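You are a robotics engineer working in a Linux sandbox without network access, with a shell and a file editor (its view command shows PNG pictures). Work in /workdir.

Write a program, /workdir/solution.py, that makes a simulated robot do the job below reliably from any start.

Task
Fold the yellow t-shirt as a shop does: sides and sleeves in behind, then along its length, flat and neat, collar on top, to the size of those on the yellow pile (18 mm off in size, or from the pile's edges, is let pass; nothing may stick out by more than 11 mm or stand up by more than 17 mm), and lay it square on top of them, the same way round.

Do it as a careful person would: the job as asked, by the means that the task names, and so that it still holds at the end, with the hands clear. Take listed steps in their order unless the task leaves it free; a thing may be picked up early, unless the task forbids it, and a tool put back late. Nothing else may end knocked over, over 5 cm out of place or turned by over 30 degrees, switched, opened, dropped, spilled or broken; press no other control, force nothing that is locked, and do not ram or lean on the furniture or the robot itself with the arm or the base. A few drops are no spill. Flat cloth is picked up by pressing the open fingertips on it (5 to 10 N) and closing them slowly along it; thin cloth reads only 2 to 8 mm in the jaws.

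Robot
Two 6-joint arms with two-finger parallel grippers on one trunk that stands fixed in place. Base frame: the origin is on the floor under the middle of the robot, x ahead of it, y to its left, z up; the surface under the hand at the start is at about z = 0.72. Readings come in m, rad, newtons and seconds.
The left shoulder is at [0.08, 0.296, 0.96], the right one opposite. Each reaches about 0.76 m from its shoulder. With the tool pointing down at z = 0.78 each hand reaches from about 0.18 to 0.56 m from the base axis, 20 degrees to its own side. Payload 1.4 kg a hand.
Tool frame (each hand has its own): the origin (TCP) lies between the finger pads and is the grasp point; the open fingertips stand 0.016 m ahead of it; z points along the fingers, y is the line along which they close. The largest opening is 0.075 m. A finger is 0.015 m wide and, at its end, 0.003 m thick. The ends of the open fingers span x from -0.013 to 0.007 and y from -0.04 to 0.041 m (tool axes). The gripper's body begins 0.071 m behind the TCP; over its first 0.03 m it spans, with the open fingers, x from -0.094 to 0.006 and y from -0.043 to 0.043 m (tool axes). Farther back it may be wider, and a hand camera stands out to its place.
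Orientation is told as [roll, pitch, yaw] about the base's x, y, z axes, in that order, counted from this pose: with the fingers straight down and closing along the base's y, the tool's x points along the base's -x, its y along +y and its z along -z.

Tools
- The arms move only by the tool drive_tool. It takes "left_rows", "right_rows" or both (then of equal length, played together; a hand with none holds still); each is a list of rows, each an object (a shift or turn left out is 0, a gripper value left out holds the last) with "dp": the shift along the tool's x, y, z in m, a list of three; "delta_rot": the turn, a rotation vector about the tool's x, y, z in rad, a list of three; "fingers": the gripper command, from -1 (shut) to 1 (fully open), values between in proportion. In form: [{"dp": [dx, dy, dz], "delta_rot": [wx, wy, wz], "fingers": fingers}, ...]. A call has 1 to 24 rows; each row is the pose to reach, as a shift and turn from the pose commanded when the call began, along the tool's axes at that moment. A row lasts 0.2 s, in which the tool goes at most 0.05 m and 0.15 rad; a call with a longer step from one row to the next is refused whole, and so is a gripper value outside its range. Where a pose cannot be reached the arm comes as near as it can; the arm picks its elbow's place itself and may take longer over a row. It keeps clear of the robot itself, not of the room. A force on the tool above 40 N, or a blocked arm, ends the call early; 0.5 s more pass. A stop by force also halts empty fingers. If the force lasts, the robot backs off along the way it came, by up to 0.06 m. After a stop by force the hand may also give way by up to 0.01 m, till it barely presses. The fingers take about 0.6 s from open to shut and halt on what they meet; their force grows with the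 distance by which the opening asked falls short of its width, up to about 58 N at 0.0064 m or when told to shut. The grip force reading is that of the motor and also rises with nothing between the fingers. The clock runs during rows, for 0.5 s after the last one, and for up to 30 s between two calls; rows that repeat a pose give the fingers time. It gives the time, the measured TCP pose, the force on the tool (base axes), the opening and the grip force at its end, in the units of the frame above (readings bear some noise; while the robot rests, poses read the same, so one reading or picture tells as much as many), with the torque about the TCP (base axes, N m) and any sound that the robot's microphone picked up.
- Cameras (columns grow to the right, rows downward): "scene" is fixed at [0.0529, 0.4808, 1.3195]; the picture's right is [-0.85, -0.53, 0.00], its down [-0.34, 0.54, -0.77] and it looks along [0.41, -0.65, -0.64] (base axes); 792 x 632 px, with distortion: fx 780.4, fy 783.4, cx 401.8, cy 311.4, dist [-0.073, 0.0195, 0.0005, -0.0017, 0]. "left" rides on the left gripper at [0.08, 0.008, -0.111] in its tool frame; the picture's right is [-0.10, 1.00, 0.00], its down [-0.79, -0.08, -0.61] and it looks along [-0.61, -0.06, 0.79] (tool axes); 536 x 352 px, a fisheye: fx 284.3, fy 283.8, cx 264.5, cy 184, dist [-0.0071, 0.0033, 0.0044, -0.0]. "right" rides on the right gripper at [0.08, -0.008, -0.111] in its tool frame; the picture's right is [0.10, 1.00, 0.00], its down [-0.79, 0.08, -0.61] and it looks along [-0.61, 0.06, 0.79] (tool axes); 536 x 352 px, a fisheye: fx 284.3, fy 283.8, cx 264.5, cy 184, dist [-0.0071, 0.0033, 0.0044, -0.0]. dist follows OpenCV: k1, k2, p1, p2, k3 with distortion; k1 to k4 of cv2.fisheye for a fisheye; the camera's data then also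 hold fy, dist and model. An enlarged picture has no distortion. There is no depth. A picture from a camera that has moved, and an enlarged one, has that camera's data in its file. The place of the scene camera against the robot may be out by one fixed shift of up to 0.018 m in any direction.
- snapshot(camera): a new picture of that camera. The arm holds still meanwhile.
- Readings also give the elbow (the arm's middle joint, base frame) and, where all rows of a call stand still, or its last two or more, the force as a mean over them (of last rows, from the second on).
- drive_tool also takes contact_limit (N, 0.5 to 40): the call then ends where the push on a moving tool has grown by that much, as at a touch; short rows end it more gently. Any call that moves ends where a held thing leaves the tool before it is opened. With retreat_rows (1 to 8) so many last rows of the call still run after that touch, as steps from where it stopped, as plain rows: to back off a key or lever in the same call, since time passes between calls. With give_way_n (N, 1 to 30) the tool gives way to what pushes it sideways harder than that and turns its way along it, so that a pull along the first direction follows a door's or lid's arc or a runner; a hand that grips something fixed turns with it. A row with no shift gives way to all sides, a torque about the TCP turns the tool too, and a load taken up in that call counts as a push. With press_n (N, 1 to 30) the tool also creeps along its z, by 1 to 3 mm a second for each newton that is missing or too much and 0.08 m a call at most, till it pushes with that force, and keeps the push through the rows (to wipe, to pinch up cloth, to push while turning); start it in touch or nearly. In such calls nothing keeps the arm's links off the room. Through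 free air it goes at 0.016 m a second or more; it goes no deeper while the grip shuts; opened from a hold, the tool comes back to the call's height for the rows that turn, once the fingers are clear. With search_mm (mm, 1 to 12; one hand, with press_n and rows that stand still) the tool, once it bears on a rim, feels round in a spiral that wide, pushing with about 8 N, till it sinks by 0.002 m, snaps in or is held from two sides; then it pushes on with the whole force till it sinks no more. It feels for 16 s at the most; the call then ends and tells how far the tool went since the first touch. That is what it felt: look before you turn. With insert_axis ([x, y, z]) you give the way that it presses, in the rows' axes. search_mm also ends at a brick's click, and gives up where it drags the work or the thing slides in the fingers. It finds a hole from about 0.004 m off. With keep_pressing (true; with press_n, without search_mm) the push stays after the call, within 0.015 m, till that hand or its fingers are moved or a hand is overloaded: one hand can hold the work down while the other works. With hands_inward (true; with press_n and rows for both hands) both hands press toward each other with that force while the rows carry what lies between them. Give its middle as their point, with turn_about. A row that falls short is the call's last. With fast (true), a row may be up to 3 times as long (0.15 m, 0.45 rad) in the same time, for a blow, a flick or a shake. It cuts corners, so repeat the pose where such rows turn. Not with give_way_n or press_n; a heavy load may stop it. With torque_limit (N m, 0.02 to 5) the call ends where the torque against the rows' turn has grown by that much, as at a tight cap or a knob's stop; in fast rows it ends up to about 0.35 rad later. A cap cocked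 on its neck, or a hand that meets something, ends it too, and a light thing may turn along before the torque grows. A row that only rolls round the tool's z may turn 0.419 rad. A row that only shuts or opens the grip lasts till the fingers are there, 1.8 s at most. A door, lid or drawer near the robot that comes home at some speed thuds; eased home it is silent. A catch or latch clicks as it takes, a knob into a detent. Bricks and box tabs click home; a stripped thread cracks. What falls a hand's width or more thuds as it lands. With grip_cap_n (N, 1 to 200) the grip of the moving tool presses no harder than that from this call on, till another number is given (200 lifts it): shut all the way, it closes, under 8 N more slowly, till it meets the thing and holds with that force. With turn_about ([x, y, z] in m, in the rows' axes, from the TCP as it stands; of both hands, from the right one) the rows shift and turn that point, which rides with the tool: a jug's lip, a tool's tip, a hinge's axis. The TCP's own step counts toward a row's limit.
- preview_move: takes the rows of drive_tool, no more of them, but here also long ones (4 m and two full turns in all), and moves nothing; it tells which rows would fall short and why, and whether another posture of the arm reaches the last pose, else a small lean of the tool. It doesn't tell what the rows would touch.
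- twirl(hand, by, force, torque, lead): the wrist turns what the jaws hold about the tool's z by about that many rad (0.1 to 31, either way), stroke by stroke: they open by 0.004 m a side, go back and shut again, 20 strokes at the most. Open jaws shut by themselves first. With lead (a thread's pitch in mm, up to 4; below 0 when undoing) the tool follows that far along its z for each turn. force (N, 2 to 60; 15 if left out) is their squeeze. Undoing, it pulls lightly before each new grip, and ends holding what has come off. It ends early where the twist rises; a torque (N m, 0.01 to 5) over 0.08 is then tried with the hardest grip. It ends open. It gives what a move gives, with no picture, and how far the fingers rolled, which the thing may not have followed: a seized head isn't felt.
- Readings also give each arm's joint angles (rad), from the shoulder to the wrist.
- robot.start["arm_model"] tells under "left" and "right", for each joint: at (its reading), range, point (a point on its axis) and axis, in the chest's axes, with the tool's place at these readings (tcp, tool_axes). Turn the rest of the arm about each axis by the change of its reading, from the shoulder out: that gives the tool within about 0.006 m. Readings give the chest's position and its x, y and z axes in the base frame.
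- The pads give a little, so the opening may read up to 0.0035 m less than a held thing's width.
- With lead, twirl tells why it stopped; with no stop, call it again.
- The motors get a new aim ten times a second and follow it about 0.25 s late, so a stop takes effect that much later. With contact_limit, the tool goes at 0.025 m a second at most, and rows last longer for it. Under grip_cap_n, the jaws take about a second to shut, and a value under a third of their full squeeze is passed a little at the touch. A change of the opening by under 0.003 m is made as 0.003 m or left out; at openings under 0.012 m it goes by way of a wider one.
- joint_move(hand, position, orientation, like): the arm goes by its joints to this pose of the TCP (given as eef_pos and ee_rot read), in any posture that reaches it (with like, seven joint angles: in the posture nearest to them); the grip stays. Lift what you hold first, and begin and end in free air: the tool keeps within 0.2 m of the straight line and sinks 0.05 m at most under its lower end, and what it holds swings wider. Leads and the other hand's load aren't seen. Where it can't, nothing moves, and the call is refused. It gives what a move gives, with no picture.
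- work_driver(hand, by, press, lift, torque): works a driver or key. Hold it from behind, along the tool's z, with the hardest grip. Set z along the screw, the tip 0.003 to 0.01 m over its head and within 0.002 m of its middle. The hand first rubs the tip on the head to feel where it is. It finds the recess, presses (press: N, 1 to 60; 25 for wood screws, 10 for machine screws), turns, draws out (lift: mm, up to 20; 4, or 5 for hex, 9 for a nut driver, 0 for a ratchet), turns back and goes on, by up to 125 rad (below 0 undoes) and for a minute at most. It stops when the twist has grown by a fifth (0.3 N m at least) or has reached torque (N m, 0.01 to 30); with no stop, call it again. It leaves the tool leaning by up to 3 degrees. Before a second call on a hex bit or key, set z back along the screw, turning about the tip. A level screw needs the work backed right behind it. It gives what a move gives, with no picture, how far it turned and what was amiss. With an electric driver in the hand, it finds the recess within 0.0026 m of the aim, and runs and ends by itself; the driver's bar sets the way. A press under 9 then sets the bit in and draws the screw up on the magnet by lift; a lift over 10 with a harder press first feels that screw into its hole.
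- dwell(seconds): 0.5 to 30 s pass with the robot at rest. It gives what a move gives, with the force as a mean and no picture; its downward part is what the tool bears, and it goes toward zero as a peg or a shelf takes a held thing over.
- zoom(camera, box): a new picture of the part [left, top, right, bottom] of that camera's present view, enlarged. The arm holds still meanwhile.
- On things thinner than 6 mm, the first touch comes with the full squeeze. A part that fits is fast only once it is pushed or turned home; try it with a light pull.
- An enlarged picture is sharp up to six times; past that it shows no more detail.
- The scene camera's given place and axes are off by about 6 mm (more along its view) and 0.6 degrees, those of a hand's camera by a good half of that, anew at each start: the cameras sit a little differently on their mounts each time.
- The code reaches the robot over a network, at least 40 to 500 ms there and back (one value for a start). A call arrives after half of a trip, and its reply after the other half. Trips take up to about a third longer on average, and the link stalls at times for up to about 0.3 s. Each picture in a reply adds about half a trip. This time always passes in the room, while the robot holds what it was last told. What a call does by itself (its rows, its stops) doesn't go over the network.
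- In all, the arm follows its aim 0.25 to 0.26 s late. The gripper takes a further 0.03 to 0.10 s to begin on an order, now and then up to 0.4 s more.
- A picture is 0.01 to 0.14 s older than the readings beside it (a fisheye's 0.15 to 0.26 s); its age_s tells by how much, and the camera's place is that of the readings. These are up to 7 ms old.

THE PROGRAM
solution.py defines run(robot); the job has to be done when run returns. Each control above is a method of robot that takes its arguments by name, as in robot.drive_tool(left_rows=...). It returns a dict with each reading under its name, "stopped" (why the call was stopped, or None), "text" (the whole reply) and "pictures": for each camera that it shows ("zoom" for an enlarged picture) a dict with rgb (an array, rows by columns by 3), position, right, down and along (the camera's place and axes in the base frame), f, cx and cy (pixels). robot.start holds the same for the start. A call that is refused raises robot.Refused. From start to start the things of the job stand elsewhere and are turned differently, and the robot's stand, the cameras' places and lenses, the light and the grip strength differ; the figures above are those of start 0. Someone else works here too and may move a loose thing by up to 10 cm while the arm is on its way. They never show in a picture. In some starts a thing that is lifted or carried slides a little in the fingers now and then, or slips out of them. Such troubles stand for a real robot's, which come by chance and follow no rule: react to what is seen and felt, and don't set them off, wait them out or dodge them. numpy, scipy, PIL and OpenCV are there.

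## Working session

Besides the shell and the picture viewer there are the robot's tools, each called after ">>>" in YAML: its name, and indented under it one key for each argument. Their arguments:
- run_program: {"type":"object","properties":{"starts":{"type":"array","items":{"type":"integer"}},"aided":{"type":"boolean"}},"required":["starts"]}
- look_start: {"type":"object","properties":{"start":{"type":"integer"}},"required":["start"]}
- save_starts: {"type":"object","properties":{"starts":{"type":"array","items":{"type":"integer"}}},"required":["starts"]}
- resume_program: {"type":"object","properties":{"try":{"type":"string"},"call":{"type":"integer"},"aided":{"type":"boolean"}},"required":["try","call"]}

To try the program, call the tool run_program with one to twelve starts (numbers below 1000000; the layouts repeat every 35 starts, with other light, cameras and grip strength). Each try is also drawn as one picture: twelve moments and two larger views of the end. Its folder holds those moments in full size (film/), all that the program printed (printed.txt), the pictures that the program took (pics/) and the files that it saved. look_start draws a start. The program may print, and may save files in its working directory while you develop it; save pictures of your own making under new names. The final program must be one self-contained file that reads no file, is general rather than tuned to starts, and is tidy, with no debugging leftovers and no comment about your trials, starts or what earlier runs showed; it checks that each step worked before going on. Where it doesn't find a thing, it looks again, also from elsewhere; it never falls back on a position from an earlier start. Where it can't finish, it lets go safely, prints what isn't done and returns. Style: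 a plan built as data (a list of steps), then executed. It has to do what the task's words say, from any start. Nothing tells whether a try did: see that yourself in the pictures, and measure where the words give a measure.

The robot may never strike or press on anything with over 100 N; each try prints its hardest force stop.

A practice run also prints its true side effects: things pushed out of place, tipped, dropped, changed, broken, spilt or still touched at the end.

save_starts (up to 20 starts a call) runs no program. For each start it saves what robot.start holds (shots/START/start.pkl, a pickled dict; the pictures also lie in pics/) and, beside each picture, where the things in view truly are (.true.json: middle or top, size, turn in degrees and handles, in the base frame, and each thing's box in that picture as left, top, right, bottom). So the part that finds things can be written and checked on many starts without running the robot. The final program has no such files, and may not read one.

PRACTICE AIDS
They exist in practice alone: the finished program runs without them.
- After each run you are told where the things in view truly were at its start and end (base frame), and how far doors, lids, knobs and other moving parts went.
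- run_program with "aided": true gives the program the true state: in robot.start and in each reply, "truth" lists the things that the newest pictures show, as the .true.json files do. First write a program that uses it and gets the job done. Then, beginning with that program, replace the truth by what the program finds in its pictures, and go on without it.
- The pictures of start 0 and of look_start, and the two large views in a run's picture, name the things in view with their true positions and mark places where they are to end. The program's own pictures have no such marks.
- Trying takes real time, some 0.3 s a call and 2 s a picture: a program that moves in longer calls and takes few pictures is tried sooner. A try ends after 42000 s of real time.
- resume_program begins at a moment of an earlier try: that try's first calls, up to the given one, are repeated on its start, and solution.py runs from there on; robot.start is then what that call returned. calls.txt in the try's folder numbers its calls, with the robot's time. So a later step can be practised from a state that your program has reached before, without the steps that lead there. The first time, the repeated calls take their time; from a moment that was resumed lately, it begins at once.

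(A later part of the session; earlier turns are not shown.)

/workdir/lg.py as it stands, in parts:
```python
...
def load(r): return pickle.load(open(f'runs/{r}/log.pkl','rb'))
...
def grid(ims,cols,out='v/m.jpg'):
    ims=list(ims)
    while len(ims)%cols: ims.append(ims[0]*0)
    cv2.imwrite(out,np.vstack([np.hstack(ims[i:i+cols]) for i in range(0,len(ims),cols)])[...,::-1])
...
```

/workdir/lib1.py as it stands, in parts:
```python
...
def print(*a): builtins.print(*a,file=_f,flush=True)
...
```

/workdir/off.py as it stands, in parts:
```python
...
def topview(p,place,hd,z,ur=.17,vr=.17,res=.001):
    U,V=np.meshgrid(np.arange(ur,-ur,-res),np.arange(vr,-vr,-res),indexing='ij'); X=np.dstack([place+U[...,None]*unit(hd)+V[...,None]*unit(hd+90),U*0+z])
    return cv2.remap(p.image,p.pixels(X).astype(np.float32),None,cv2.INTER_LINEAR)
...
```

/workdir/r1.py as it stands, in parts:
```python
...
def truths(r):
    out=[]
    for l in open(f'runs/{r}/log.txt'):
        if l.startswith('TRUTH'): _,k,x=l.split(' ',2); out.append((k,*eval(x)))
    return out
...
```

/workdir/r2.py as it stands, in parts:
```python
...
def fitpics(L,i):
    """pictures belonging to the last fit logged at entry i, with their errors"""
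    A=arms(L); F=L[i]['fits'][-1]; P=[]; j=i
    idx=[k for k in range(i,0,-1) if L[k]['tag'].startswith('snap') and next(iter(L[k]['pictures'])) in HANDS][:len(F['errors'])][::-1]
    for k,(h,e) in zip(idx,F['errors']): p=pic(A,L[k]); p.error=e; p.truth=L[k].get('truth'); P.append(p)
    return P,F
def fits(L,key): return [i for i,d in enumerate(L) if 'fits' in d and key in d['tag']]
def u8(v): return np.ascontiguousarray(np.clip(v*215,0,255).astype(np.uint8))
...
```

>>> run_program:
  starts: [0,1,3,4,5,7,8,13,16,26,30,44]
  aided: true

```text
start 0: the program ran to its end; ended at 266 s after 186 calls; force stops 0; side effects: none; picture: runs/017_start0/film.png
truly, at the start (base frame, m): yellow t-shirt middle [0.469, 0.071, 0.722], its own corners (two of the hem, then the upper outer ends) [[0.224, 0.273, 0.722], [0.196, -0.09, 0.723], [0.574, -0.212, 0.723], [0.617, 0.335, 0.723]], the middle of its top edge [0.692, 0.054, 0.722], 100% lying open; folded yellow t-shirt middle [0.345, -0.345, 0.772], turned -93.0 degrees; folded yellow t-shirt middle [0.354, -0.349, 0.751], turned -92.0 degrees; folded yellow t-shirt middle [0.348, -0.345, 0.73], turned -95.0 degrees; red tape gun middle [0.364, 0.514, 0.749], turned 10.0 degrees
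truly, at the end (base frame, m): yellow t-shirt middle [0.321, -0.343, 0.802], its own corners (two of the hem, then the upper outer ends) [[0.428, -0.272, 0.794], [0.403, -0.398, 0.801], [0.347, -0.269, 0.795], [0.312, -0.39, 0.801]], the middle of its top edge [0.401, -0.308, 0.825], 21% lying open; folded yellow t-shirt middle [0.355, -0.336, 0.772], turned -93.0 degrees; folded yellow t-shirt middle [0.364, -0.34, 0.751], turned -92.0 degrees; folded yellow t-shirt middle [0.358, -0.337, 0.73], turned -95.0 degrees
Not done: lay the shirt on the pile (the pile is not to be seen as it should lie).
Not done: slide the pile back to its place (the pile is not to be seen as it should lie).

start 1: the program ran to its end; ended at 155 s after 94 calls; force stops 0; side effects: none; picture: runs/017_start1/film.png
truly, at the start (base frame, m): yellow t-shirt middle [0.46, 0.001, 0.722], its own corners (two of the hem, then the upper outer ends) [[0.222, 0.21, 0.722], [0.182, -0.152, 0.723], [0.556, -0.286, 0.722], [0.616, 0.26, 0.722]], the middle of its top edge [0.683, -0.023, 0.722], 100% lying open; red tape gun middle [0.364, 0.414, 0.749], turned 10.0 degrees; folded yellow t-shirt middle [0.438, -0.461, 0.772], turned -95.0 degrees; folded yellow t-shirt middle [0.447, -0.466, 0.751], turned -94.0 degrees; folded yellow t-shirt middle [0.442, -0.462, 0.73], turned -96.0 degrees
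truly, at the end (base frame, m): yellow t-shirt middle [0.403, 0.095, 0.733], its own corners (two of the hem, then the upper outer ends) [[0.306, 0.146, 0.735], [0.341, 0.049, 0.733], [0.35, 0.148, 0.725], [0.366, 0.035, 0.733]], the middle of its top edge [0.267, 0.083, 0.722], 29% lying open; red tape gun middle [0.364, 0.414, 0.749], turned 10.0 degrees
Not done: fold the shirt along its length (the left hand does not get where it should).
Not done: draw the pile within reach.
Not done: lay the shirt on the pile.

start 3: the program ran to its end; ended at 237 s after 169 calls; force stops 0; side effects: ht pile was pushed out of place; picture: runs/017_start3/film.png
truly, at the start (base frame, m): yellow t-shirt middle [0.506, -0.073, 0.722], its own corners (two of the hem, then the upper outer ends) [[0.275, 0.144, 0.722], [0.223, -0.217, 0.723], [0.593, -0.363, 0.723], [0.67, 0.18, 0.723]], the middle of its top edge [0.728, -0.105, 0.722], 100% lying open; folded yellow t-shirt middle [0.475, -0.548, 0.772], turned -88.0 degrees; folded yellow t-shirt middle [0.488, -0.547, 0.751], turned -87.0 degrees; folded yellow t-shirt middle [0.479, -0.544, 0.73], turned -90.0 degrees; red tape gun middle [0.414, 0.364, 0.749], turned 10.0 degrees
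truly, at the end (base frame, m): yellow t-shirt middle [0.417, -0.498, 0.799], its own corners (two of the hem, then the upper outer ends) [[0.471, -0.422, 0.784], [0.344, -0.344, 0.722], [0.43, -0.557, 0.81], [0.438, -0.49, 0.805]], the middle of its top edge [0.515, -0.597, 0.783], 22% lying open; folded yellow t-shirt middle [0.469, -0.481, 0.772], turned -83.0 degrees; folded yellow t-shirt middle [0.482, -0.477, 0.751], turned -82.0 degrees; folded yellow t-shirt middle [0.475, -0.474, 0.73], turned -85.0 degrees
truly, parts that move: brown carton right bottom flap turns from 90 (shut) to 0 (open) degrees: -0 at the start, -0 to -0 on the way, -0 at the end; brown carton right wall turns from 90 (shut) to 0 (open) degrees: 2 at the start, 2 to 2 on the way, 2 at the end; brown carton back bottom flap turns from 90 (shut) to 0 (open) degrees: 0 at the start, 0 to 0 on the way, 0 at the end; brown carton back wall turns from 90 (shut) to 0 (open) degrees: 178 at the start, 178 to 178 on the way, 178 at the end; brown carton right top flap turns from 90 (shut) to 0 (open) degrees: -0 at the start, -0 to -0 on the way, -0 at the end; brown carton back top flap turns from 90 (shut) to 0 (open) degrees: 0 at the start, 0 to 0 on the way, 0 at the end
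Not done: slide the pile back to its place (the pile is not to be seen as it should lie).

start 4: the program ran to its end; ended at 219 s after 160 calls; force stops 0; side effects: ht pile was pushed out of place; picture: runs/017_start4/film.png
truly, at the start (base frame, m): yellow t-shirt middle [0.434, 0.064, 0.722], its own corners (two of the hem, then the upper outer ends) [[0.173, 0.245, 0.722], [0.175, -0.12, 0.723], [0.562, -0.21, 0.723], [0.559, 0.339, 0.723]], the middle of its top edge [0.658, 0.065, 0.722], 100% lying open; folded yellow t-shirt middle [0.31, -0.403, 0.772], turned -90.0 degrees; red tape gun middle [0.364, 0.464, 0.749], turned 10.0 degrees; folded yellow t-shirt middle [0.321, -0.404, 0.751], turned -89.0 degrees; folded yellow t-shirt middle [0.313, -0.4, 0.73], turned -92.0 degrees
truly, at the end (base frame, m): yellow t-shirt middle [0.332, -0.38, 0.794], its own corners (two of the hem, then the upper outer ends) [[0.427, -0.278, 0.805], [0.42, -0.423, 0.805], [0.328, -0.321, 0.804], [0.369, -0.381, 0.787]], the middle of its top edge [0.416, -0.363, 0.789], 25% lying open; folded yellow t-shirt middle [0.36, -0.351, 0.772], turned -91.0 degrees; folded yellow t-shirt middle [0.37, -0.352, 0.751], turned -90.0 degrees; folded yellow t-shirt middle [0.365, -0.348, 0.73], turned -92.0 degrees

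start 5: the program ran to its end; ended at 240 s after 167 calls; force stops 0; side effects: none; picture: runs/017_start5/film.png
truly, at the start (base frame, m): yellow t-shirt middle [0.42, -0.006, 0.722], its own corners (two of the hem, then the upper outer ends) [[0.163, 0.18, 0.722], [0.158, -0.185, 0.723], [0.543, -0.282, 0.723], [0.551, 0.266, 0.723]], the middle of its top edge [0.644, -0.01, 0.722], 100% lying open; folded yellow t-shirt middle [0.328, -0.399, 0.772], turned -76.0 degrees; folded yellow t-shirt middle [0.34, -0.393, 0.751], turned -75.0 degrees; folded yellow t-shirt middle [0.333, -0.389, 0.73], turned -78.0 degrees; red tape gun middle [0.364, 0.464, 0.749], turned 10.0 degrees
truly, at the end (base frame, m): yellow t-shirt middle [0.317, -0.333, 0.782], its own corners (two of the hem, then the upper outer ends) [[0.247, -0.136, 0.74], [0.393, -0.219, 0.725], [0.342, -0.33, 0.798], [0.288, -0.266, 0.782]], the middle of its top edge [0.436, -0.332, 0.784], 34% lying open; folded yellow t-shirt middle [0.353, -0.372, 0.772], turned -81.0 degrees; folded yellow t-shirt middle [0.365, -0.367, 0.751], turned -80.0 degrees; folded yellow t-shirt middle [0.358, -0.363, 0.73], turned -83.0 degrees; red tape gun middle [0.364, 0.464, 0.749], turned 10.0 degrees

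start 7: the program ran to its end; ended at 134 s after 94 calls; force stops 0; side effects: none; picture: runs/017_start7/film.png
truly, at the start (base frame, m): yellow t-shirt middle [0.52, 0.118, 0.722], its own corners (two of the hem, then the upper outer ends) [[0.272, 0.316, 0.722], [0.25, -0.048, 0.723], [0.63, -0.163, 0.722], [0.663, 0.385, 0.723]], the middle of its top edge [0.744, 0.105, 0.722], 100% lying open; folded yellow t-shirt middle [0.405, -0.291, 0.772], turned -96.0 degrees; folded yellow t-shirt middle [0.414, -0.297, 0.751], turned -95.0 degrees; folded yellow t-shirt middle [0.408, -0.293, 0.73], turned -98.0 degrees; red tape gun middle [0.414, 0.564, 0.749], turned 10.0 degrees
truly, at the end (base frame, m): yellow t-shirt middle [0.407, 0.064, 0.732], its own corners (two of the hem, then the upper outer ends) [[0.314, 0.137, 0.731], [0.341, 0.042, 0.733], [0.364, 0.124, 0.726], [0.375, -0.009, 0.738]], the middle of its top edge [0.278, 0.067, 0.722], 28% lying open; folded yellow t-shirt middle [0.405, -0.291, 0.772], turned -96.0 degrees; folded yellow t-shirt middle [0.414, -0.297, 0.751], turned -95.0 degrees; folded yellow t-shirt middle [0.408, -0.293, 0.73], turned -98.0 degrees
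Not done: fold the shirt along its length (the left hand does not get where it should).
Not done: draw the pile within reach.
Not done: lay the shirt on the pile.

start 8: the program ran to its end; ended at 223 s after 161 calls; force stops 0; side effects: none; picture: runs/017_start8/film.png
truly, at the start (base frame, m): yellow t-shirt middle [0.539, 0.093, 0.722], its own corners (two of the hem, then the upper outer ends) [[0.281, 0.278, 0.722], [0.277, -0.087, 0.723], [0.663, -0.183, 0.723], [0.669, 0.366, 0.723]], the middle of its top edge [0.763, 0.09, 0.722], 100% lying open; folded yellow t-shirt middle [0.352, -0.369, 0.772], turned -87.0 degrees; folded yellow t-shirt middle [0.365, -0.366, 0.751], turned -86.0 degrees; folded yellow t-shirt middle [0.358, -0.363, 0.73], turned -88.0 degrees; red tape gun middle [0.414, 0.514, 0.749], turned 10.0 degrees
truly, at the end (base frame, m): yellow t-shirt middle [0.303, -0.386, 0.802], its own corners (two of the hem, then the upper outer ends) [[0.296, -0.36, 0.783], [0.372, -0.416, 0.79], [0.336, -0.307, 0.788], [0.335, -0.38, 0.796]], the middle of its top edge [0.413, -0.324, 0.784], 23% lying open; folded yellow t-shirt middle [0.334, -0.366, 0.772], turned -88.0 degrees; folded yellow t-shirt middle [0.347, -0.365, 0.751], turned -87.0 degrees; folded yellow t-shirt middle [0.339, -0.362, 0.73], turned -89.0 degrees; red tape gun middle [0.414, 0.514, 0.749], turned 10.0 degrees

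start 13: the program ran to its end; ended at 216 s after 144 calls; force stops 0; side effects: none; picture: runs/017_start13/film.png
truly, at the start (base frame, m): yellow t-shirt middle [0.471, -0.071, 0.722], its own corners (two of the hem, then the upper outer ends) [[0.222, 0.126, 0.722], [0.202, -0.239, 0.723], [0.583, -0.352, 0.723], [0.612, 0.196, 0.723]], the middle of its top edge [0.695, -0.083, 0.722], 100% lying open; folded yellow t-shirt middle [0.343, -0.514, 0.772], turned -76.0 degrees; folded yellow t-shirt middle [0.355, -0.508, 0.751], turned -75.0 degrees; folded yellow t-shirt middle [0.348, -0.504, 0.73], turned -77.0 degrees; red tape gun middle [0.364, 0.364, 0.749], turned 10.0 degrees
truly, at the end (base frame, m): yellow t-shirt middle [0.445, 0.052, 0.736], its own corners (two of the hem, then the upper outer ends) [[0.55, 0.02, 0.73], [0.511, 0.009, 0.727], [0.49, 0.093, 0.734], [0.445, 0.031, 0.737]], the middle of its top edge [0.457, 0.07, 0.759], 23% lying open; folded yellow t-shirt middle [0.346, -0.51, 0.772], turned -78.0 degrees; folded yellow t-shirt middle [0.357, -0.503, 0.751], turned -77.0 degrees; red tape gun middle [0.364, 0.364, 0.749], turned 10.0 degrees; folded yellow t-shirt middle [0.351, -0.499, 0.73], turned -79.0 degrees; brown carton right wall middle [0.34, 0.595, 0.724], turned to 2.0 degrees (shut 90.0, open 0.0); brown carton right bottom flap middle [0.258, 0.595, 0.724], turned to -0.0 degrees (shut 90.0, open 0.0); brown carton back wall middle [0.34, 0.63, 0.731], turned to 178.0 degrees (shut 90.0, open 0.0); brown carton back bottom flap middle [0.254, 0.63, 0.731], turned to 0.0 degrees (shut 90.0, open 0.0); brown carton back top flap middle [0.427, 0.63, 0.731], turned to 0.0 degrees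 (shut 90.0, open 0.0)
truly, parts that move: brown carton right wall turns from 90 (shut) to 0 (open) degrees: 2 at the start, 2 to 2 on the way, 2 at the end; brown carton right bottom flap turns from 90 (shut) to 0 (open) degrees: -0 at the start, -0 to -0 on the way, -0 at the end; brown carton right top flap turns from 90 (shut) to 0 (open) degrees: -0 at the start, -0 to -0 on the way, -0 at the end; brown carton back wall turns from 90 (shut) to 0 (open) degrees: 178 at the start, 178 to 178 on the way, 178 at the end; brown carton back bottom flap turns from 90 (shut) to 0 (open) degrees: 0 at the start, 0 to 0 on the way, 0 at the end; brown carton back top flap turns from 90 (shut) to 0 (open) degrees: 0 at the start, 0 to 0 on the way, 0 at the end
Not done: lay the shirt on the pile (the left hand holds no cloth).

start 16: the program ran to its end; ended at 243 s after 172 calls; force stops 0; side effects: none; picture: runs/017_start16/film.png
truly, at the start (base frame, m): yellow t-shirt middle [0.458, 0.095, 0.722], its own corners (two of the hem, then the upper outer ends) [[0.199, 0.278, 0.722], [0.198, -0.087, 0.723], [0.584, -0.18, 0.722], [0.585, 0.369, 0.723]], the middle of its top edge [0.682, 0.095, 0.722], 100% lying open; folded yellow t-shirt middle [0.355, -0.312, 0.772], turned -74.0 degrees; folded yellow t-shirt middle [0.367, -0.307, 0.751], turned -73.0 degrees; folded yellow t-shirt middle [0.36, -0.302, 0.73], turned -75.0 degrees; red tape gun middle [0.364, 0.564, 0.749], turned 10.0 degrees
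truly, at the end (base frame, m): yellow t-shirt middle [0.192, -0.295, 0.742], its own corners (two of the hem, then the upper outer ends) [[0.093, -0.234, 0.664], [0.345, -0.186, 0.757], [0.137, -0.294, 0.746], [0.163, -0.229, 0.75]], the middle of its top edge [0.132, -0.348, 0.638], 26% lying open; folded yellow t-shirt middle [0.363, -0.302, 0.772], turned -78.0 degrees; folded yellow t-shirt middle [0.374, -0.298, 0.751], turned -77.0 degrees; folded yellow t-shirt middle [0.367, -0.294, 0.73], turned -79.0 degrees; red tape gun middle [0.364, 0.564, 0.749], turned 10.0 degrees
Not done: lay the shirt on the pile (the shirt is not to be seen as it should lie).

start 26: the program ran to its end; ended at 312 s after 183 calls; force stops 0; side effects: ht pile was pushed out of place; picture: runs/017_start26/film.png
truly, at the start (base frame, m): yellow t-shirt middle [0.481, 0.152, 0.722], its own corners (two of the hem, then the upper outer ends) [[0.219, 0.331, 0.722], [0.224, -0.034, 0.723], [0.612, -0.12, 0.723], [0.604, 0.428, 0.723]], the middle of its top edge [0.705, 0.155, 0.722], 100% lying open; folded yellow t-shirt middle [0.483, -0.343, 0.772], turned -86.0 degrees; folded yellow t-shirt middle [0.496, -0.34, 0.751], turned -85.0 degrees; folded yellow t-shirt middle [0.489, -0.337, 0.73], turned -88.0 degrees; red tape gun middle [0.414, 0.564, 0.749], turned 10.0 degrees
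truly, at the end (base frame, m): yellow t-shirt middle [0.379, -0.227, 0.775], its own corners (two of the hem, then the upper outer ends) [[0.525, -0.272, 0.804], [0.506, -0.348, 0.798], [0.351, -0.122, 0.738], [0.369, -0.125, 0.769]], the middle of its top edge [0.344, -0.153, 0.723], 33% lying open; folded yellow t-shirt middle [0.453, -0.27, 0.772], turned -85.0 degrees; folded yellow t-shirt middle [0.466, -0.266, 0.751], turned -84.0 degrees; red tape gun middle [0.414, 0.564, 0.749], turned 10.0 degrees; folded yellow t-shirt middle [0.46, -0.262, 0.73], turned -87.0 degrees
Not done: lay the shirt on the pile (the pile is not to be seen as it should lie).
Not done: slide the pile back to its place (the pile is not to be seen as it should lie).

start 30: the program ran to its end; ended at 252 s after 171 calls; force stops 0; side effects: ht pile was pushed out of place; picture: runs/017_start30/film.png
truly, at the start (base frame, m): yellow t-shirt middle [0.475, -0.042, 0.722], its own corners (two of the hem, then the upper outer ends) [[0.227, 0.157, 0.722], [0.204, -0.207, 0.723], [0.584, -0.324, 0.723], [0.619, 0.224, 0.723]], the middle of its top edge [0.699, -0.056, 0.722], 100% lying open; folded yellow t-shirt middle [0.396, -0.445, 0.772], turned -106.0 degrees; folded yellow t-shirt middle [0.404, -0.456, 0.751], turned -105.0 degrees; folded yellow t-shirt middle [0.4, -0.447, 0.73], turned -107.0 degrees
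truly, at the end (base frame, m): yellow t-shirt middle [0.311, -0.333, 0.764], its own corners (two of the hem, then the upper outer ends) [[0.481, -0.387, 0.805], [0.419, -0.514, 0.779], [0.316, -0.218, 0.743], [0.278, -0.264, 0.779]], the middle of its top edge [0.314, -0.247, 0.723], 33% lying open; folded yellow t-shirt middle [0.4, -0.377, 0.772], turned -112.0 degrees; folded yellow t-shirt middle [0.408, -0.383, 0.751], turned -111.0 degrees; folded yellow t-shirt middle [0.403, -0.375, 0.73], turned -113.0 degrees
truly, parts that move: brown carton right bottom flap turns from 90 (shut) to 0 (open) degrees: -0 at the start, -0 to -0 on the way, -0 at the end; brown carton right wall turns from 90 (shut) to 0 (open) degrees: 2 at the start, 2 to 2 on the way, 2 at the end
Not done: lay the shirt on the pile (the pile is not to be seen as it should lie).
Not done: slide the pile back to its place (the pile is not to be seen as it should lie).

start 44: the program ran to its end; ended at 219 s after 142 calls; force stops 0; side effects: ht pile was pushed out of place; picture: runs/017_start44/film.png
truly, at the start (base frame, m): yellow t-shirt middle [0.504, 0.095, 0.722], its own corners (two of the hem, then the upper outer ends) [[0.235, 0.263, 0.722], [0.255, -0.101, 0.723], [0.645, -0.172, 0.722], [0.616, 0.376, 0.722]], the middle of its top edge [0.728, 0.107, 0.722], 100% lying open; folded yellow t-shirt middle [0.514, -0.383, 0.772], turned -91.0 degrees; folded yellow t-shirt middle [0.525, -0.384, 0.751], turned -90.0 degrees; folded yellow t-shirt middle [0.517, -0.38, 0.73], turned -92.0 degrees
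truly, at the end (base frame, m): yellow t-shirt middle [0.37, -0.241, 0.767], its own corners (two of the hem, then the upper outer ends) [[0.542, -0.28, 0.792], [0.509, -0.397, 0.79], [0.365, -0.123, 0.739], [0.321, -0.146, 0.756]], the middle of its top edge [0.352, -0.163, 0.722], 30% lying open; folded yellow t-shirt middle [0.471, -0.308, 0.772], turned -86.0 degrees; folded yellow t-shirt middle [0.484, -0.306, 0.751], turned -85.0 degrees; folded yellow t-shirt middle [0.477, -0.303, 0.73], turned -88.0 degrees
Not done: slide the pile back to its place (the right hand does not get where it should).
```

```bash
cd /workdir; cat > r4.py <<'E'
"""python r4.py RUN tag,tag,... [starts] : merged top views at the first fit with that tag"""
from r2 import *
def merged(P,place,hd,z,ur,vr,res):
    V=[topview(p,place,hd,z,ur,vr,res) for p in P]; M=[(v.min(2)>.08)*(v.max(2)>.3)*1.+1e-3 for v in V]
    return u8(sum(v*m[...,None] for v,m in zip(V,M))/sum(M)[...,None])
def runs(n,only=None):
    R=sorted((r[5:] for r in glob.glob(f'runs/{n}_*')),key=lambda r:int(r.split('start')[1]))
    return [r for r in R if not only or r.split('start')[1] in only]
if __name__=='__main__':
  ims=[]; tags=sys.argv[2].split(',')
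  for tag in tags:
   for r in runs(sys.argv[1],sys.argv[3:]):
    L=load(r); I=fits(L,tag); im=np.zeros((280,270,3),np.uint8)
    if I:
        P,F=fitpics(L,I[0]); im=merged(P,F['place'],F['heading'],.727,.28,.27,.002)[:280,:270]; lab(im,f"{r[9:]} {F['agree']:.2f}")
    ims.append(im)
  grid(ims,6)
E
python r4.py 017 shirt_lies_across,one_side_is_in,sides_are_in
```

```text
(no output)
```

View /workdir/v/m.jpg

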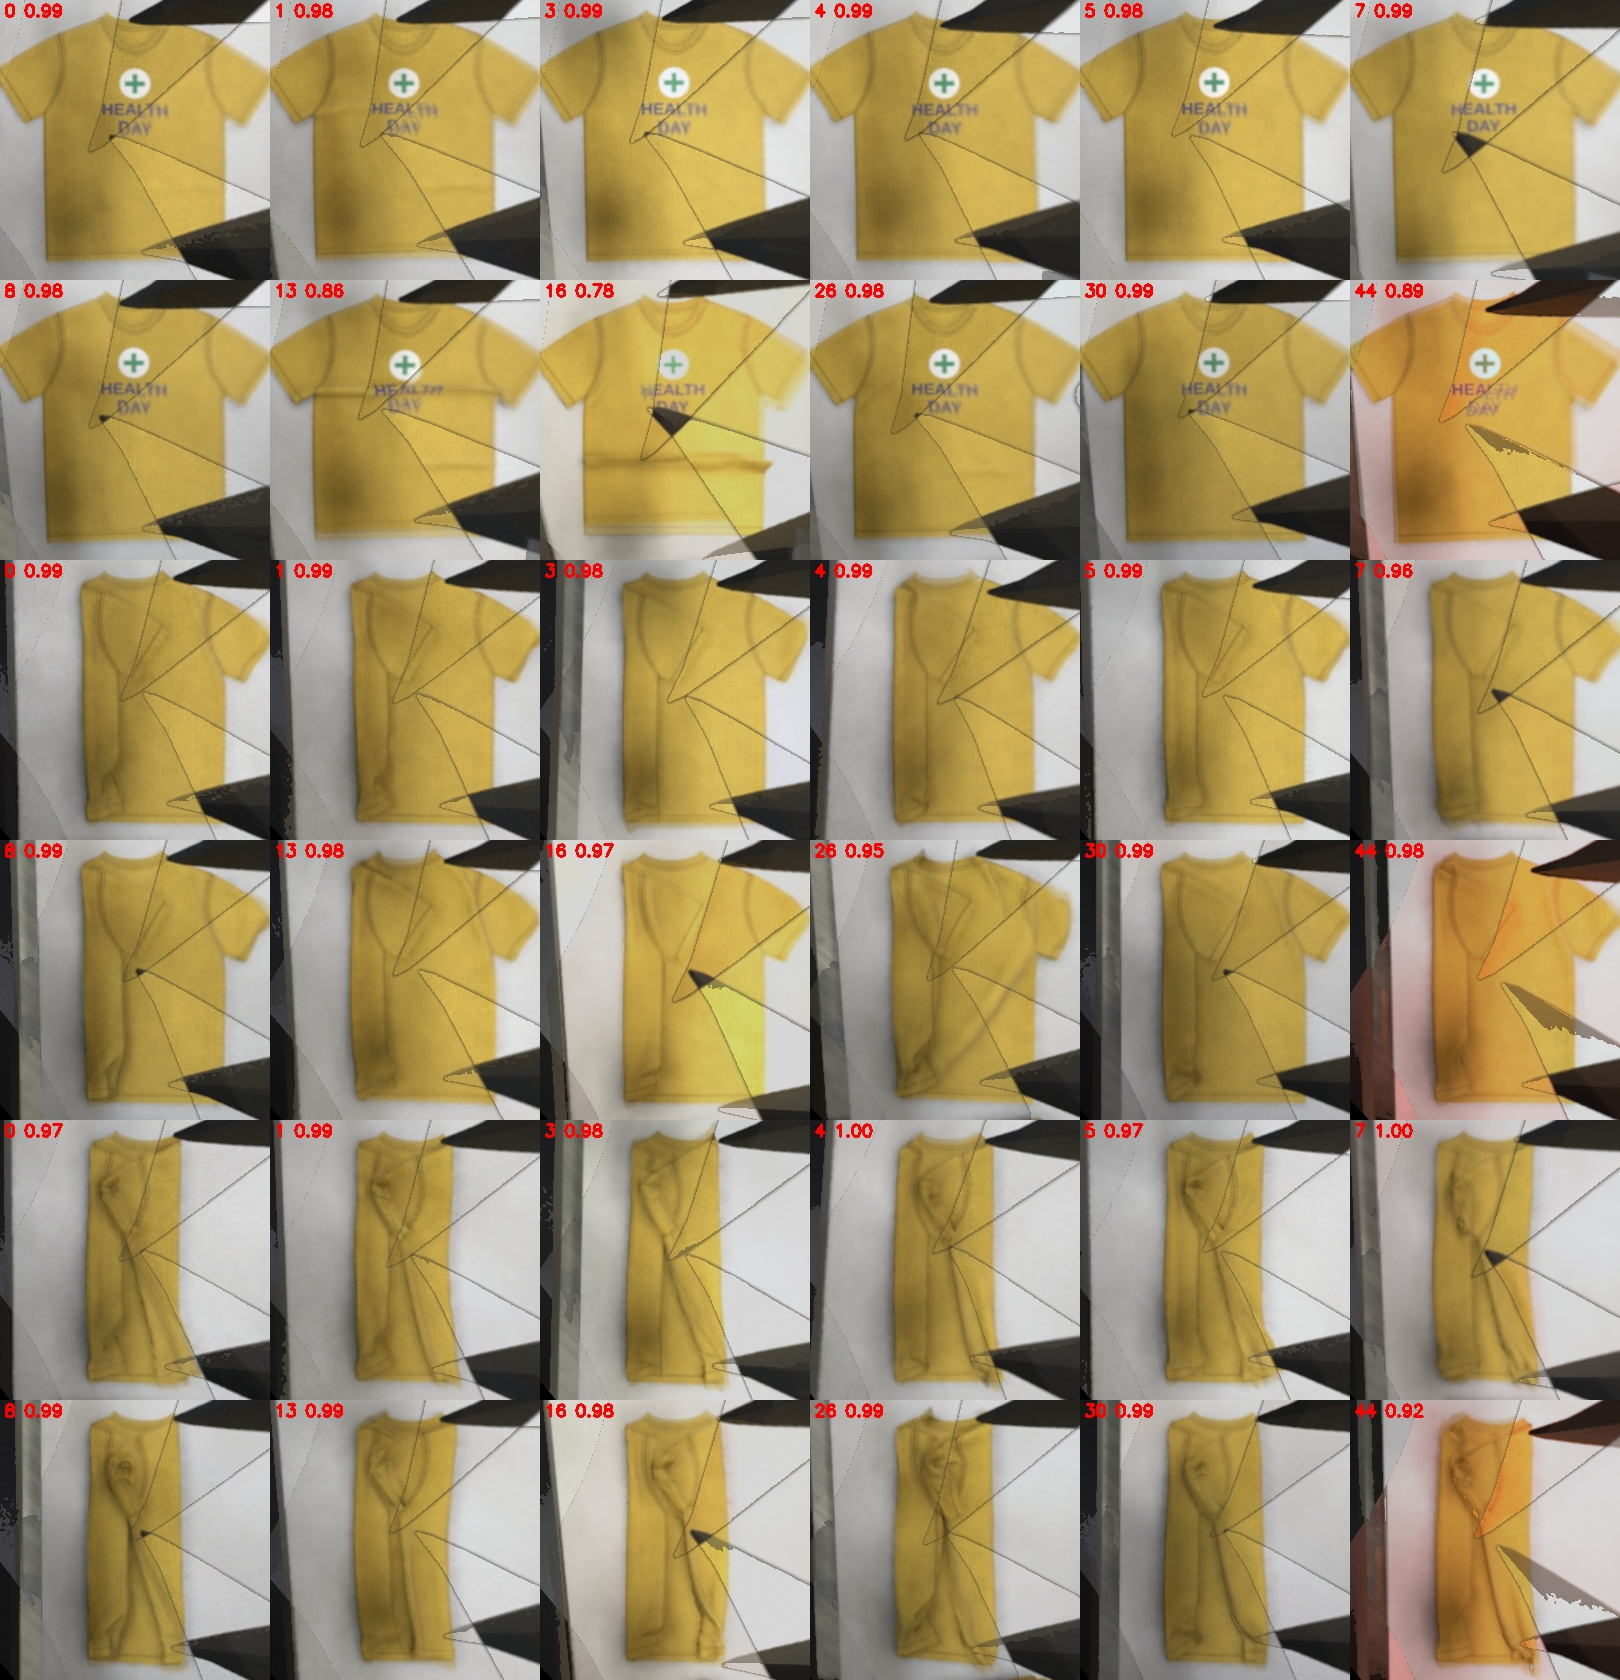

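```bash
cd /workdir && cat > r5.py <<'E'
"""python r5.py RUN tag box scale cols starts : scene pictures after calls whose tag contains tag"""
from r4 import *
x0,y0,x1,y1=eval(sys.argv[3]); k=float(sys.argv[4]); ims=[]
for r in runs(sys.argv[1],sys.argv[6:]):
    L=load(r)
    for i,d in enumerate(L):
        if d['tag'].startswith('snap') and 'scene' in d['pictures'] and any((t in L[i-1]['tag'] and not d.get('mark')) or t=='@'+d.get('mark','') for t in sys.argv[2].split(',')):
            ims.append(lab(cv2.resize(d['pictures']['scene']['rgb'][y0:y1,x0:x1],None,fx=k,fy=k,interpolation=cv2.INTER_AREA),f'{r[9:]} {i}'))
grid(ims,int(sys.argv[5]))
E
python r5.py 017 fold_other_side_in/carry,fold_other_side_in/release,@fold_other_side_in 100,180,700,632 0.85 3 0 3 13 30
```

```text
(no output)
```

View /workdir/v/m.jpg

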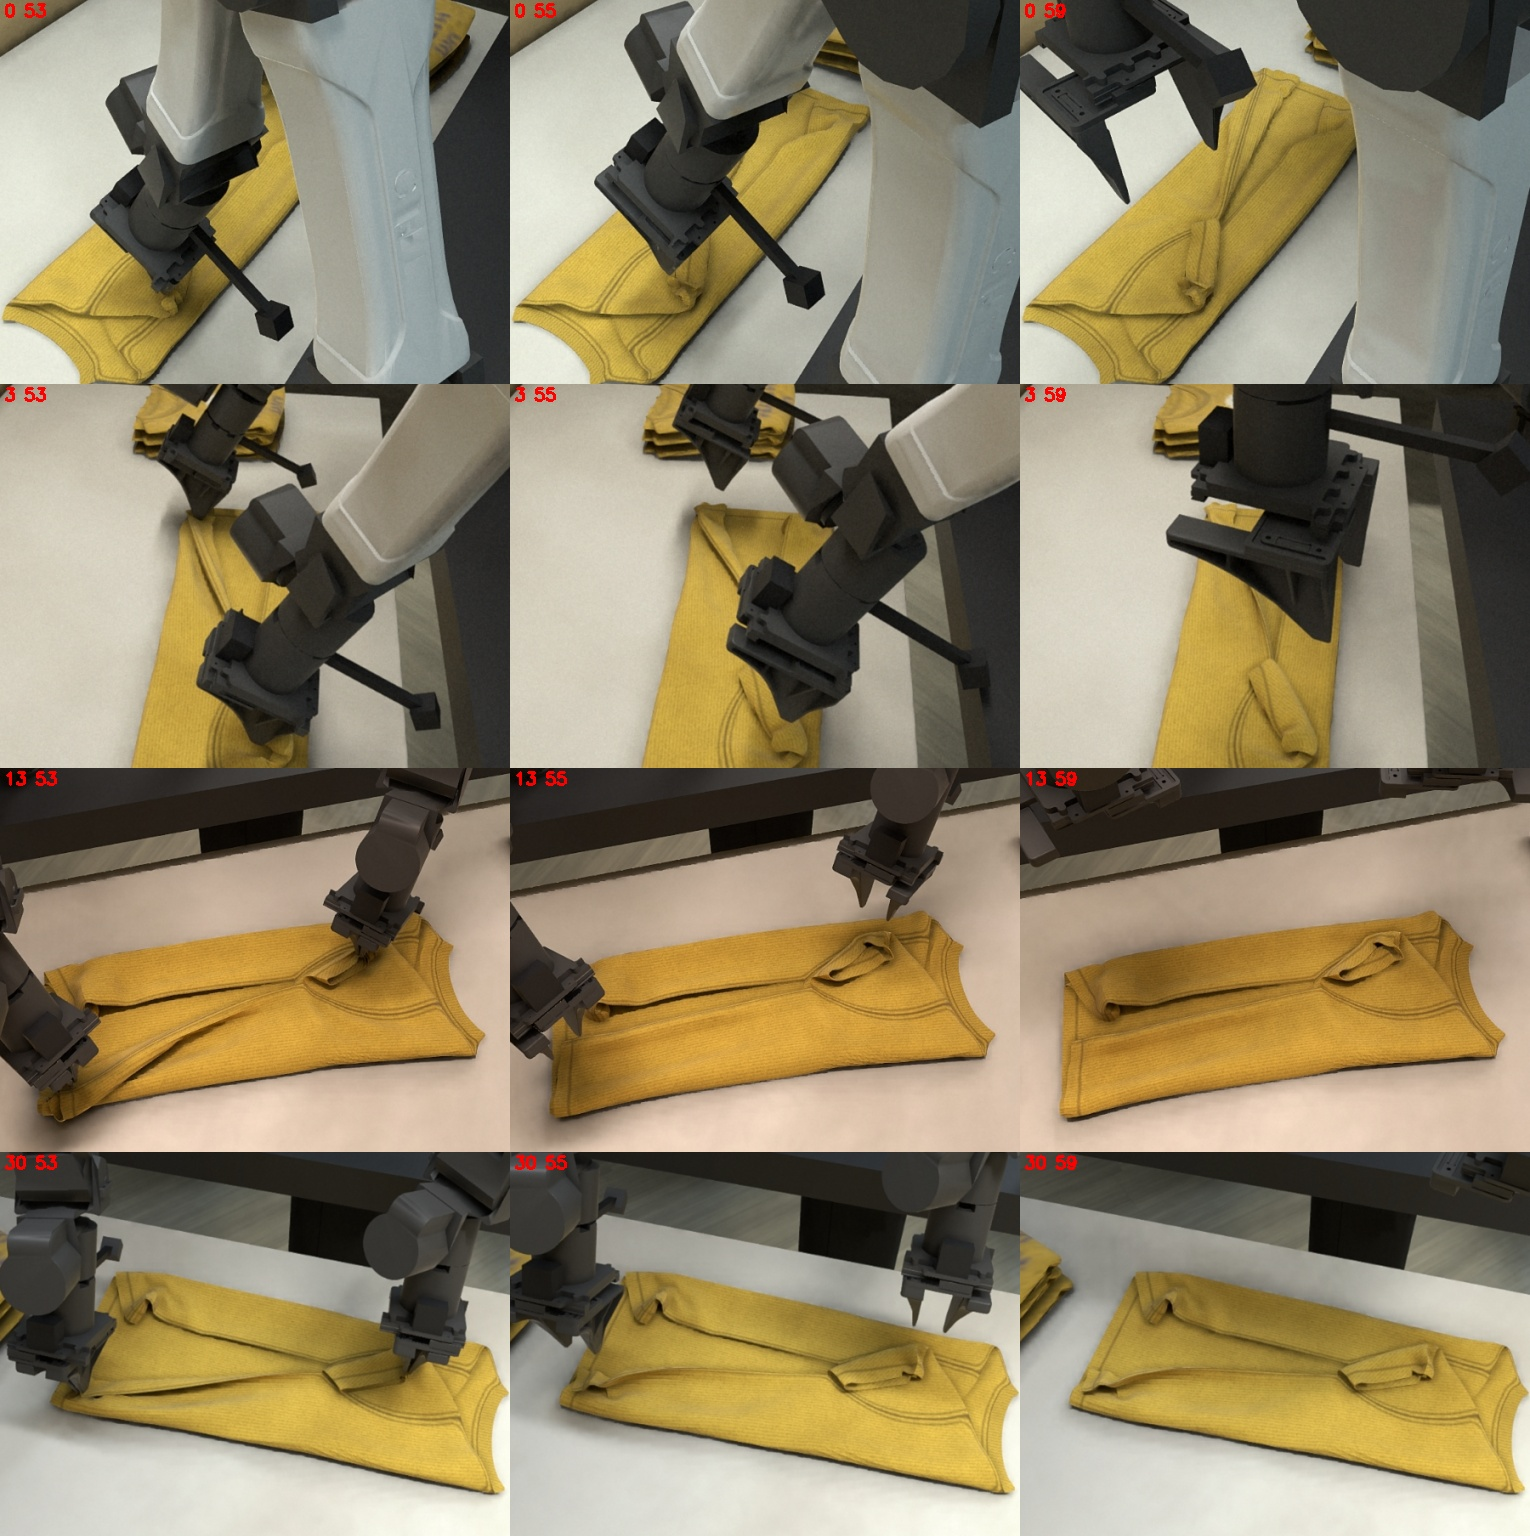

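```bash
cd /workdir && python r5.py 017 fold_length/carry,fold_length/release,@fold_length,lay_on_pile/carry,lay_on_pile/release,@lay_on_pile 60,60,792,632 0.5 5 4 5 8
```

```text
(no output)
```

View /workdir/v/m.jpg

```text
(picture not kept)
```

```bash
cd /workdir && cat > r6.py <<'E'
"""python r6.py RUN tag:k,... : close top views (one per camera) at the k-th fit with that tag"""
from r4 import *
ims=[]
for spec in sys.argv[2].split(','):
  tag,k=spec.split(':')
  for r in runs(sys.argv[1],sys.argv[3:]):
    L=load(r); I=fits(L,tag); im=np.zeros((280,280,3),np.uint8)
    if len(I)>int(k):
        P,F=fitpics(L,I[int(k)]); z=.795 if 'pile' in tag and 'lay_on' not in tag else .735; im=u8(topview(P[-1],F['place'],F['heading'],z,.168,.168,.0012))[:280,:280]
        cv2.rectangle(im,(140-89,140-102),(140+89,140+102),(0,0,255),1); lab(im,f"{r[9:]} {F['agree']:.2f}")
    ims.append(im)
grid(ims,6)
E
python r6.py 017 length_is_folded:0,shirt_is_on_pile:0; python - <<'E'
from r4 import *
for r in runs('017'):
    L=load(r); o=[]
    for i,d in enumerate(L):
        if d['tag'].endswith('/pinch'):
            n=next((e for e in L[i+1:] if 'args' in e and not e['tag'].startswith('snap')))
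            o.append('%s %.1f/%.1f>%.1f/%.1f z%.0f/%.0f %.0fs'%(d['tag'][:8],d['left_opening']*1e3,d['right_opening']*1e3,n['left_opening']*1e3,n['right_opening']*1e3,(d['left_tip'][2]-.72)*1e3,(d['right_tip'][2]-.72)*1e3,d['clock']-L[i-1]['clock']))
    print(r[9:],' | '.join(o))
E
```

```text
0 fold_far 4.6/4.1>4.6/2.8 z4/2 6s | fold_oth 2.3/1.8>2.3/1.8 z10/3 2s | fold_len 2.3/3.5>2.3/3.5 z15/12 3s | lay_on_p 0.0/3.9>0.0/3.7 z3/9 11s | lay_on_p 4.6/7.8>4.6/3.9 z7/12 8s
1 fold_far 2.5/2.9>2.5/2.9 z4/1 2s | fold_oth 2.2/2.2>2.2/2.2 z7/1 11s | fold_len 3.2/1.8>2.9/1.8 z15/12 3s
3 fold_far 2.4/4.3>2.2/4.3 z0/-1 6s | fold_oth 3.0/4.6>3.0/2.9 z-5/1 6s | fold_len 3.2/3.4>3.2/3.3 z0/13 2s | lay_on_p 1.5/4.3>1.3/4.2 z-1/11 4s
4 fold_far 4.8/3.1>2.4/3.1 z-0/2 6s | fold_oth 2.4/1.7>2.4/1.7 z4/3 2s | fold_len 0.0/2.7>0.0/2.7 z5/12 4s | fold_len 3.1/6.5>3.1/6.1 z6/11 7s | lay_on_p 6.8/8.8>5.1/8.5 z8/10 6s
5 fold_far 4.8/4.3>4.7/4.2 z1/4 6s | fold_oth 2.7/2.0>2.7/1.9 z11/4 2s | fold_len 2.6/1.9>2.6/1.8 z15/15 6s | lay_on_p 4.1/4.7>3.9/4.7 z13/9 7s
7 fold_far 4.8/2.6>4.4/2.6 z3/4 6s | fold_oth 2.2/1.9>1.9/1.9 z8/2 6s | fold_len 2.6/4.4>2.6/4.4 z25/11 5s
8 fold_far 4.4/2.0>4.4/2.0 z1/1 6s | fold_oth 2.8/3.8>2.8/3.6 z4/2 6s | fold_len 3.6/1.8>3.6/1.8 z12/9 4s | lay_on_p 1.8/3.2>0.0/2.2 z7/7 6s | lay_on_p 2.4/4.4>2.4/4.2 z8/6 4s
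13 fold_far 2.9/2.9>2.9/2.9 z8/-0 6s | fold_oth 1.9/2.2>1.9/2.2 z12/-0 6s | fold_len 3.1/3.4>3.1/3.4 z9/4 2s | lay_on_p 0.0/1.7>0.0/1.7 z10/7 6s | lay_on_p 1.4/3.8>0.0/3.6 z11/8 7s
16 fold_far 1.8/3.6>1.8/3.6 z12/1 7s | fold_oth 2.1/2.7>2.1/2.7 z10/1 6s | fold_len 7.8/2.7>7.5/2.7 z10/2 6s | lay_on_p 3.9/1.5>3.9/1.5 z16/1 3s
26 fold_far 1.9/2.9>1.7/2.9 z7/3 2s | fold_oth 1.7/0.0>1.7/0.0 z14/2 3s | fold_oth 3.4/2.1>3.4/2.1 z13/1 7s | fold_len 3.8/3.2>3.8/3.2 z9/10 2s | lay_on_p 5.0/4.6>4.4/4.6 z4/7 3s
30 fold_far 4.0/3.1>3.7/3.1 z3/2 6s | fold_oth 2.5/2.5>2.5/2.5 z4/2 2s | fold_len 1.9/2.8>1.9/2.8 z7/5 2s | lay_on_p 4.7/5.0>4.7/5.0 z4/3 6s
44 fold_far 4.8/4.3>2.8/4.2 z3/1 6s | fold_oth 2.2/1.7>2.2/1.5 z8/1 7s | fold_len 2.0/5.7>2.0/3.1 z6/5 6s | lay_on_p 1.7/1.8>1.7/1.8 z10/5 4s
```

View /workdir/v/m.jpg

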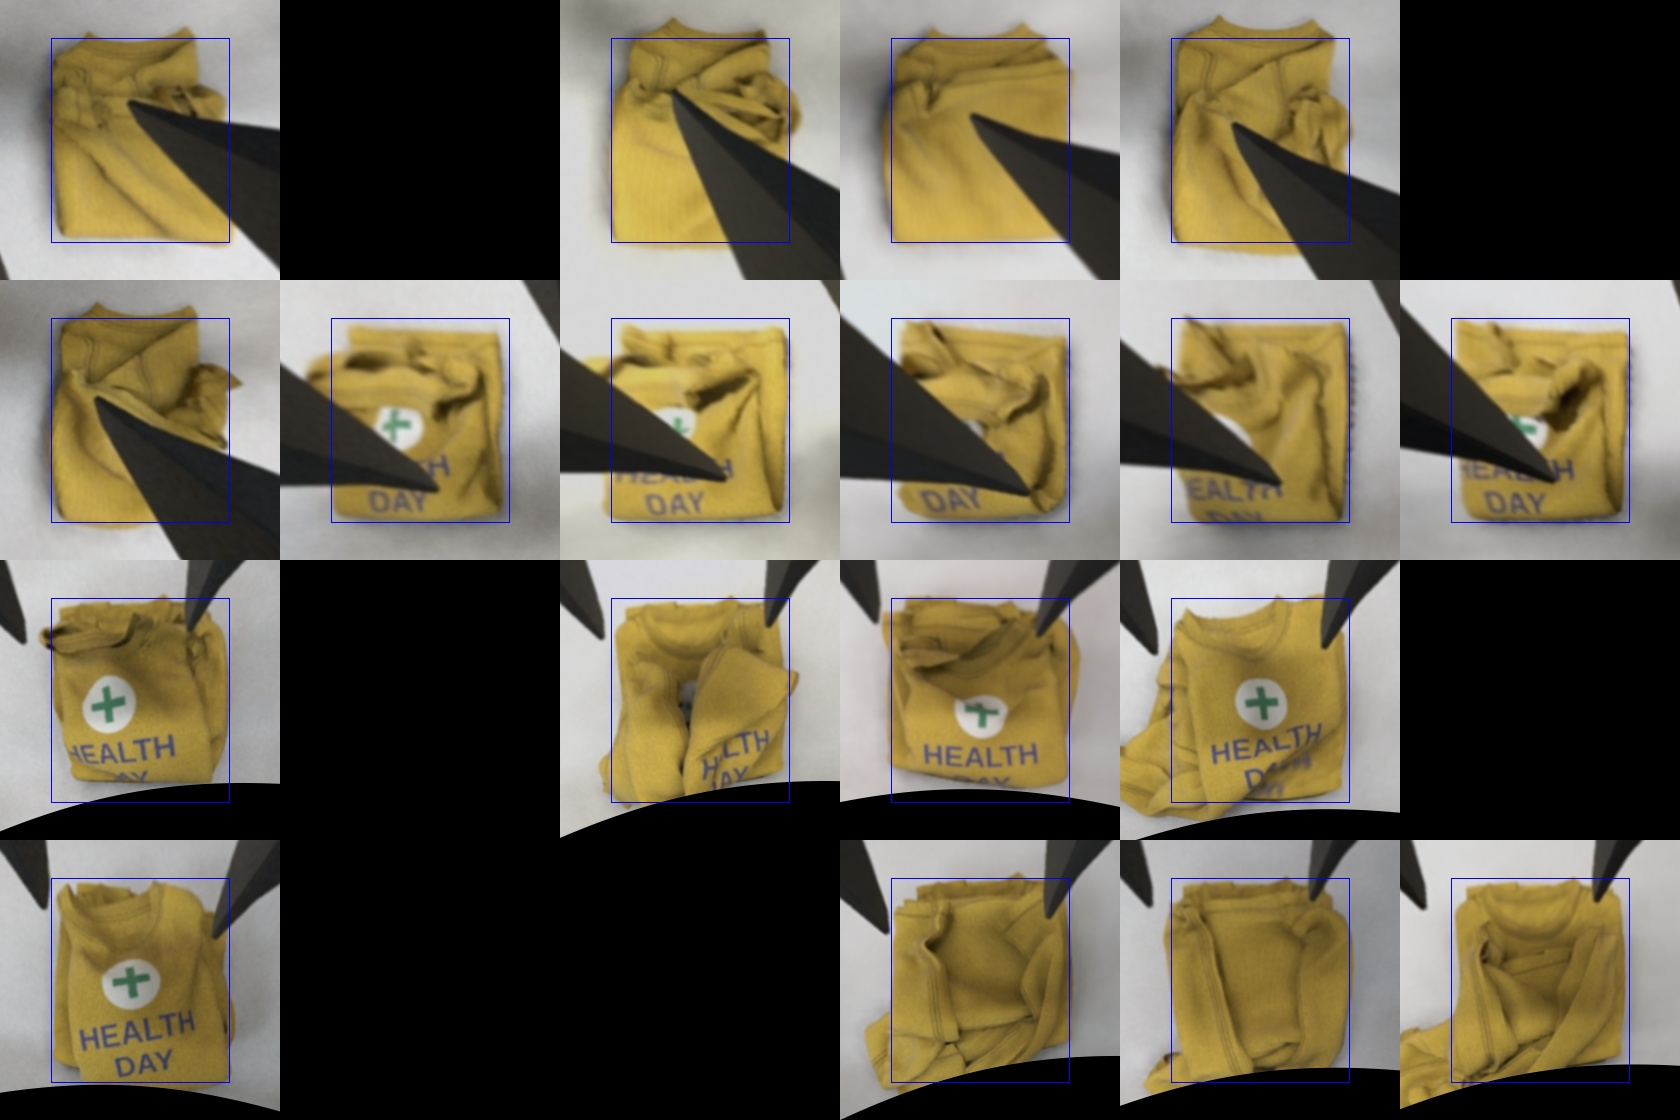

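```bash
cd /workdir && python - <<'E'
from r4 import *
ims=[];im2=[]
for r in runs('014'):
    L=load(r); I=fits(L,'shirt_is_on_pile')
    if not I: continue
    P,F=fitpics(L,I[0]); k,t,pl=next(x for x in truths(r) if x[0]=='fold_onto_pile'); c,h=np.array(pl[-1][0][:2]),pl[-1][1]
    im=u8(topview(P[0],c,h,.79,.168,.168,.0012))[:280,:280]; cv2.rectangle(im,(140-89,140-102),(140+89,140+102),(0,0,255),1)
    ims.append(lab(im,f"{r[9:]} {t['top_z']}"))
    S=[d for i,d in enumerate(L) if d['tag'].startswith('snap') and 'scene' in d['pictures'] and 'fold_onto_pile/carry' in L[i-1]['tag']]
    if len(S)>=4 and len(im2)<18: im2+=[lab(cv2.resize(d['pictures']['scene']['rgb'][0:560,150:710],(280,280),interpolation=cv2.INTER_AREA),r[9:]) for d in S[-4:-1]]
while len(ims)%6: ims.append(ims[0]*0)
grid(ims+im2,6)
E
```

```text
(no output)
```

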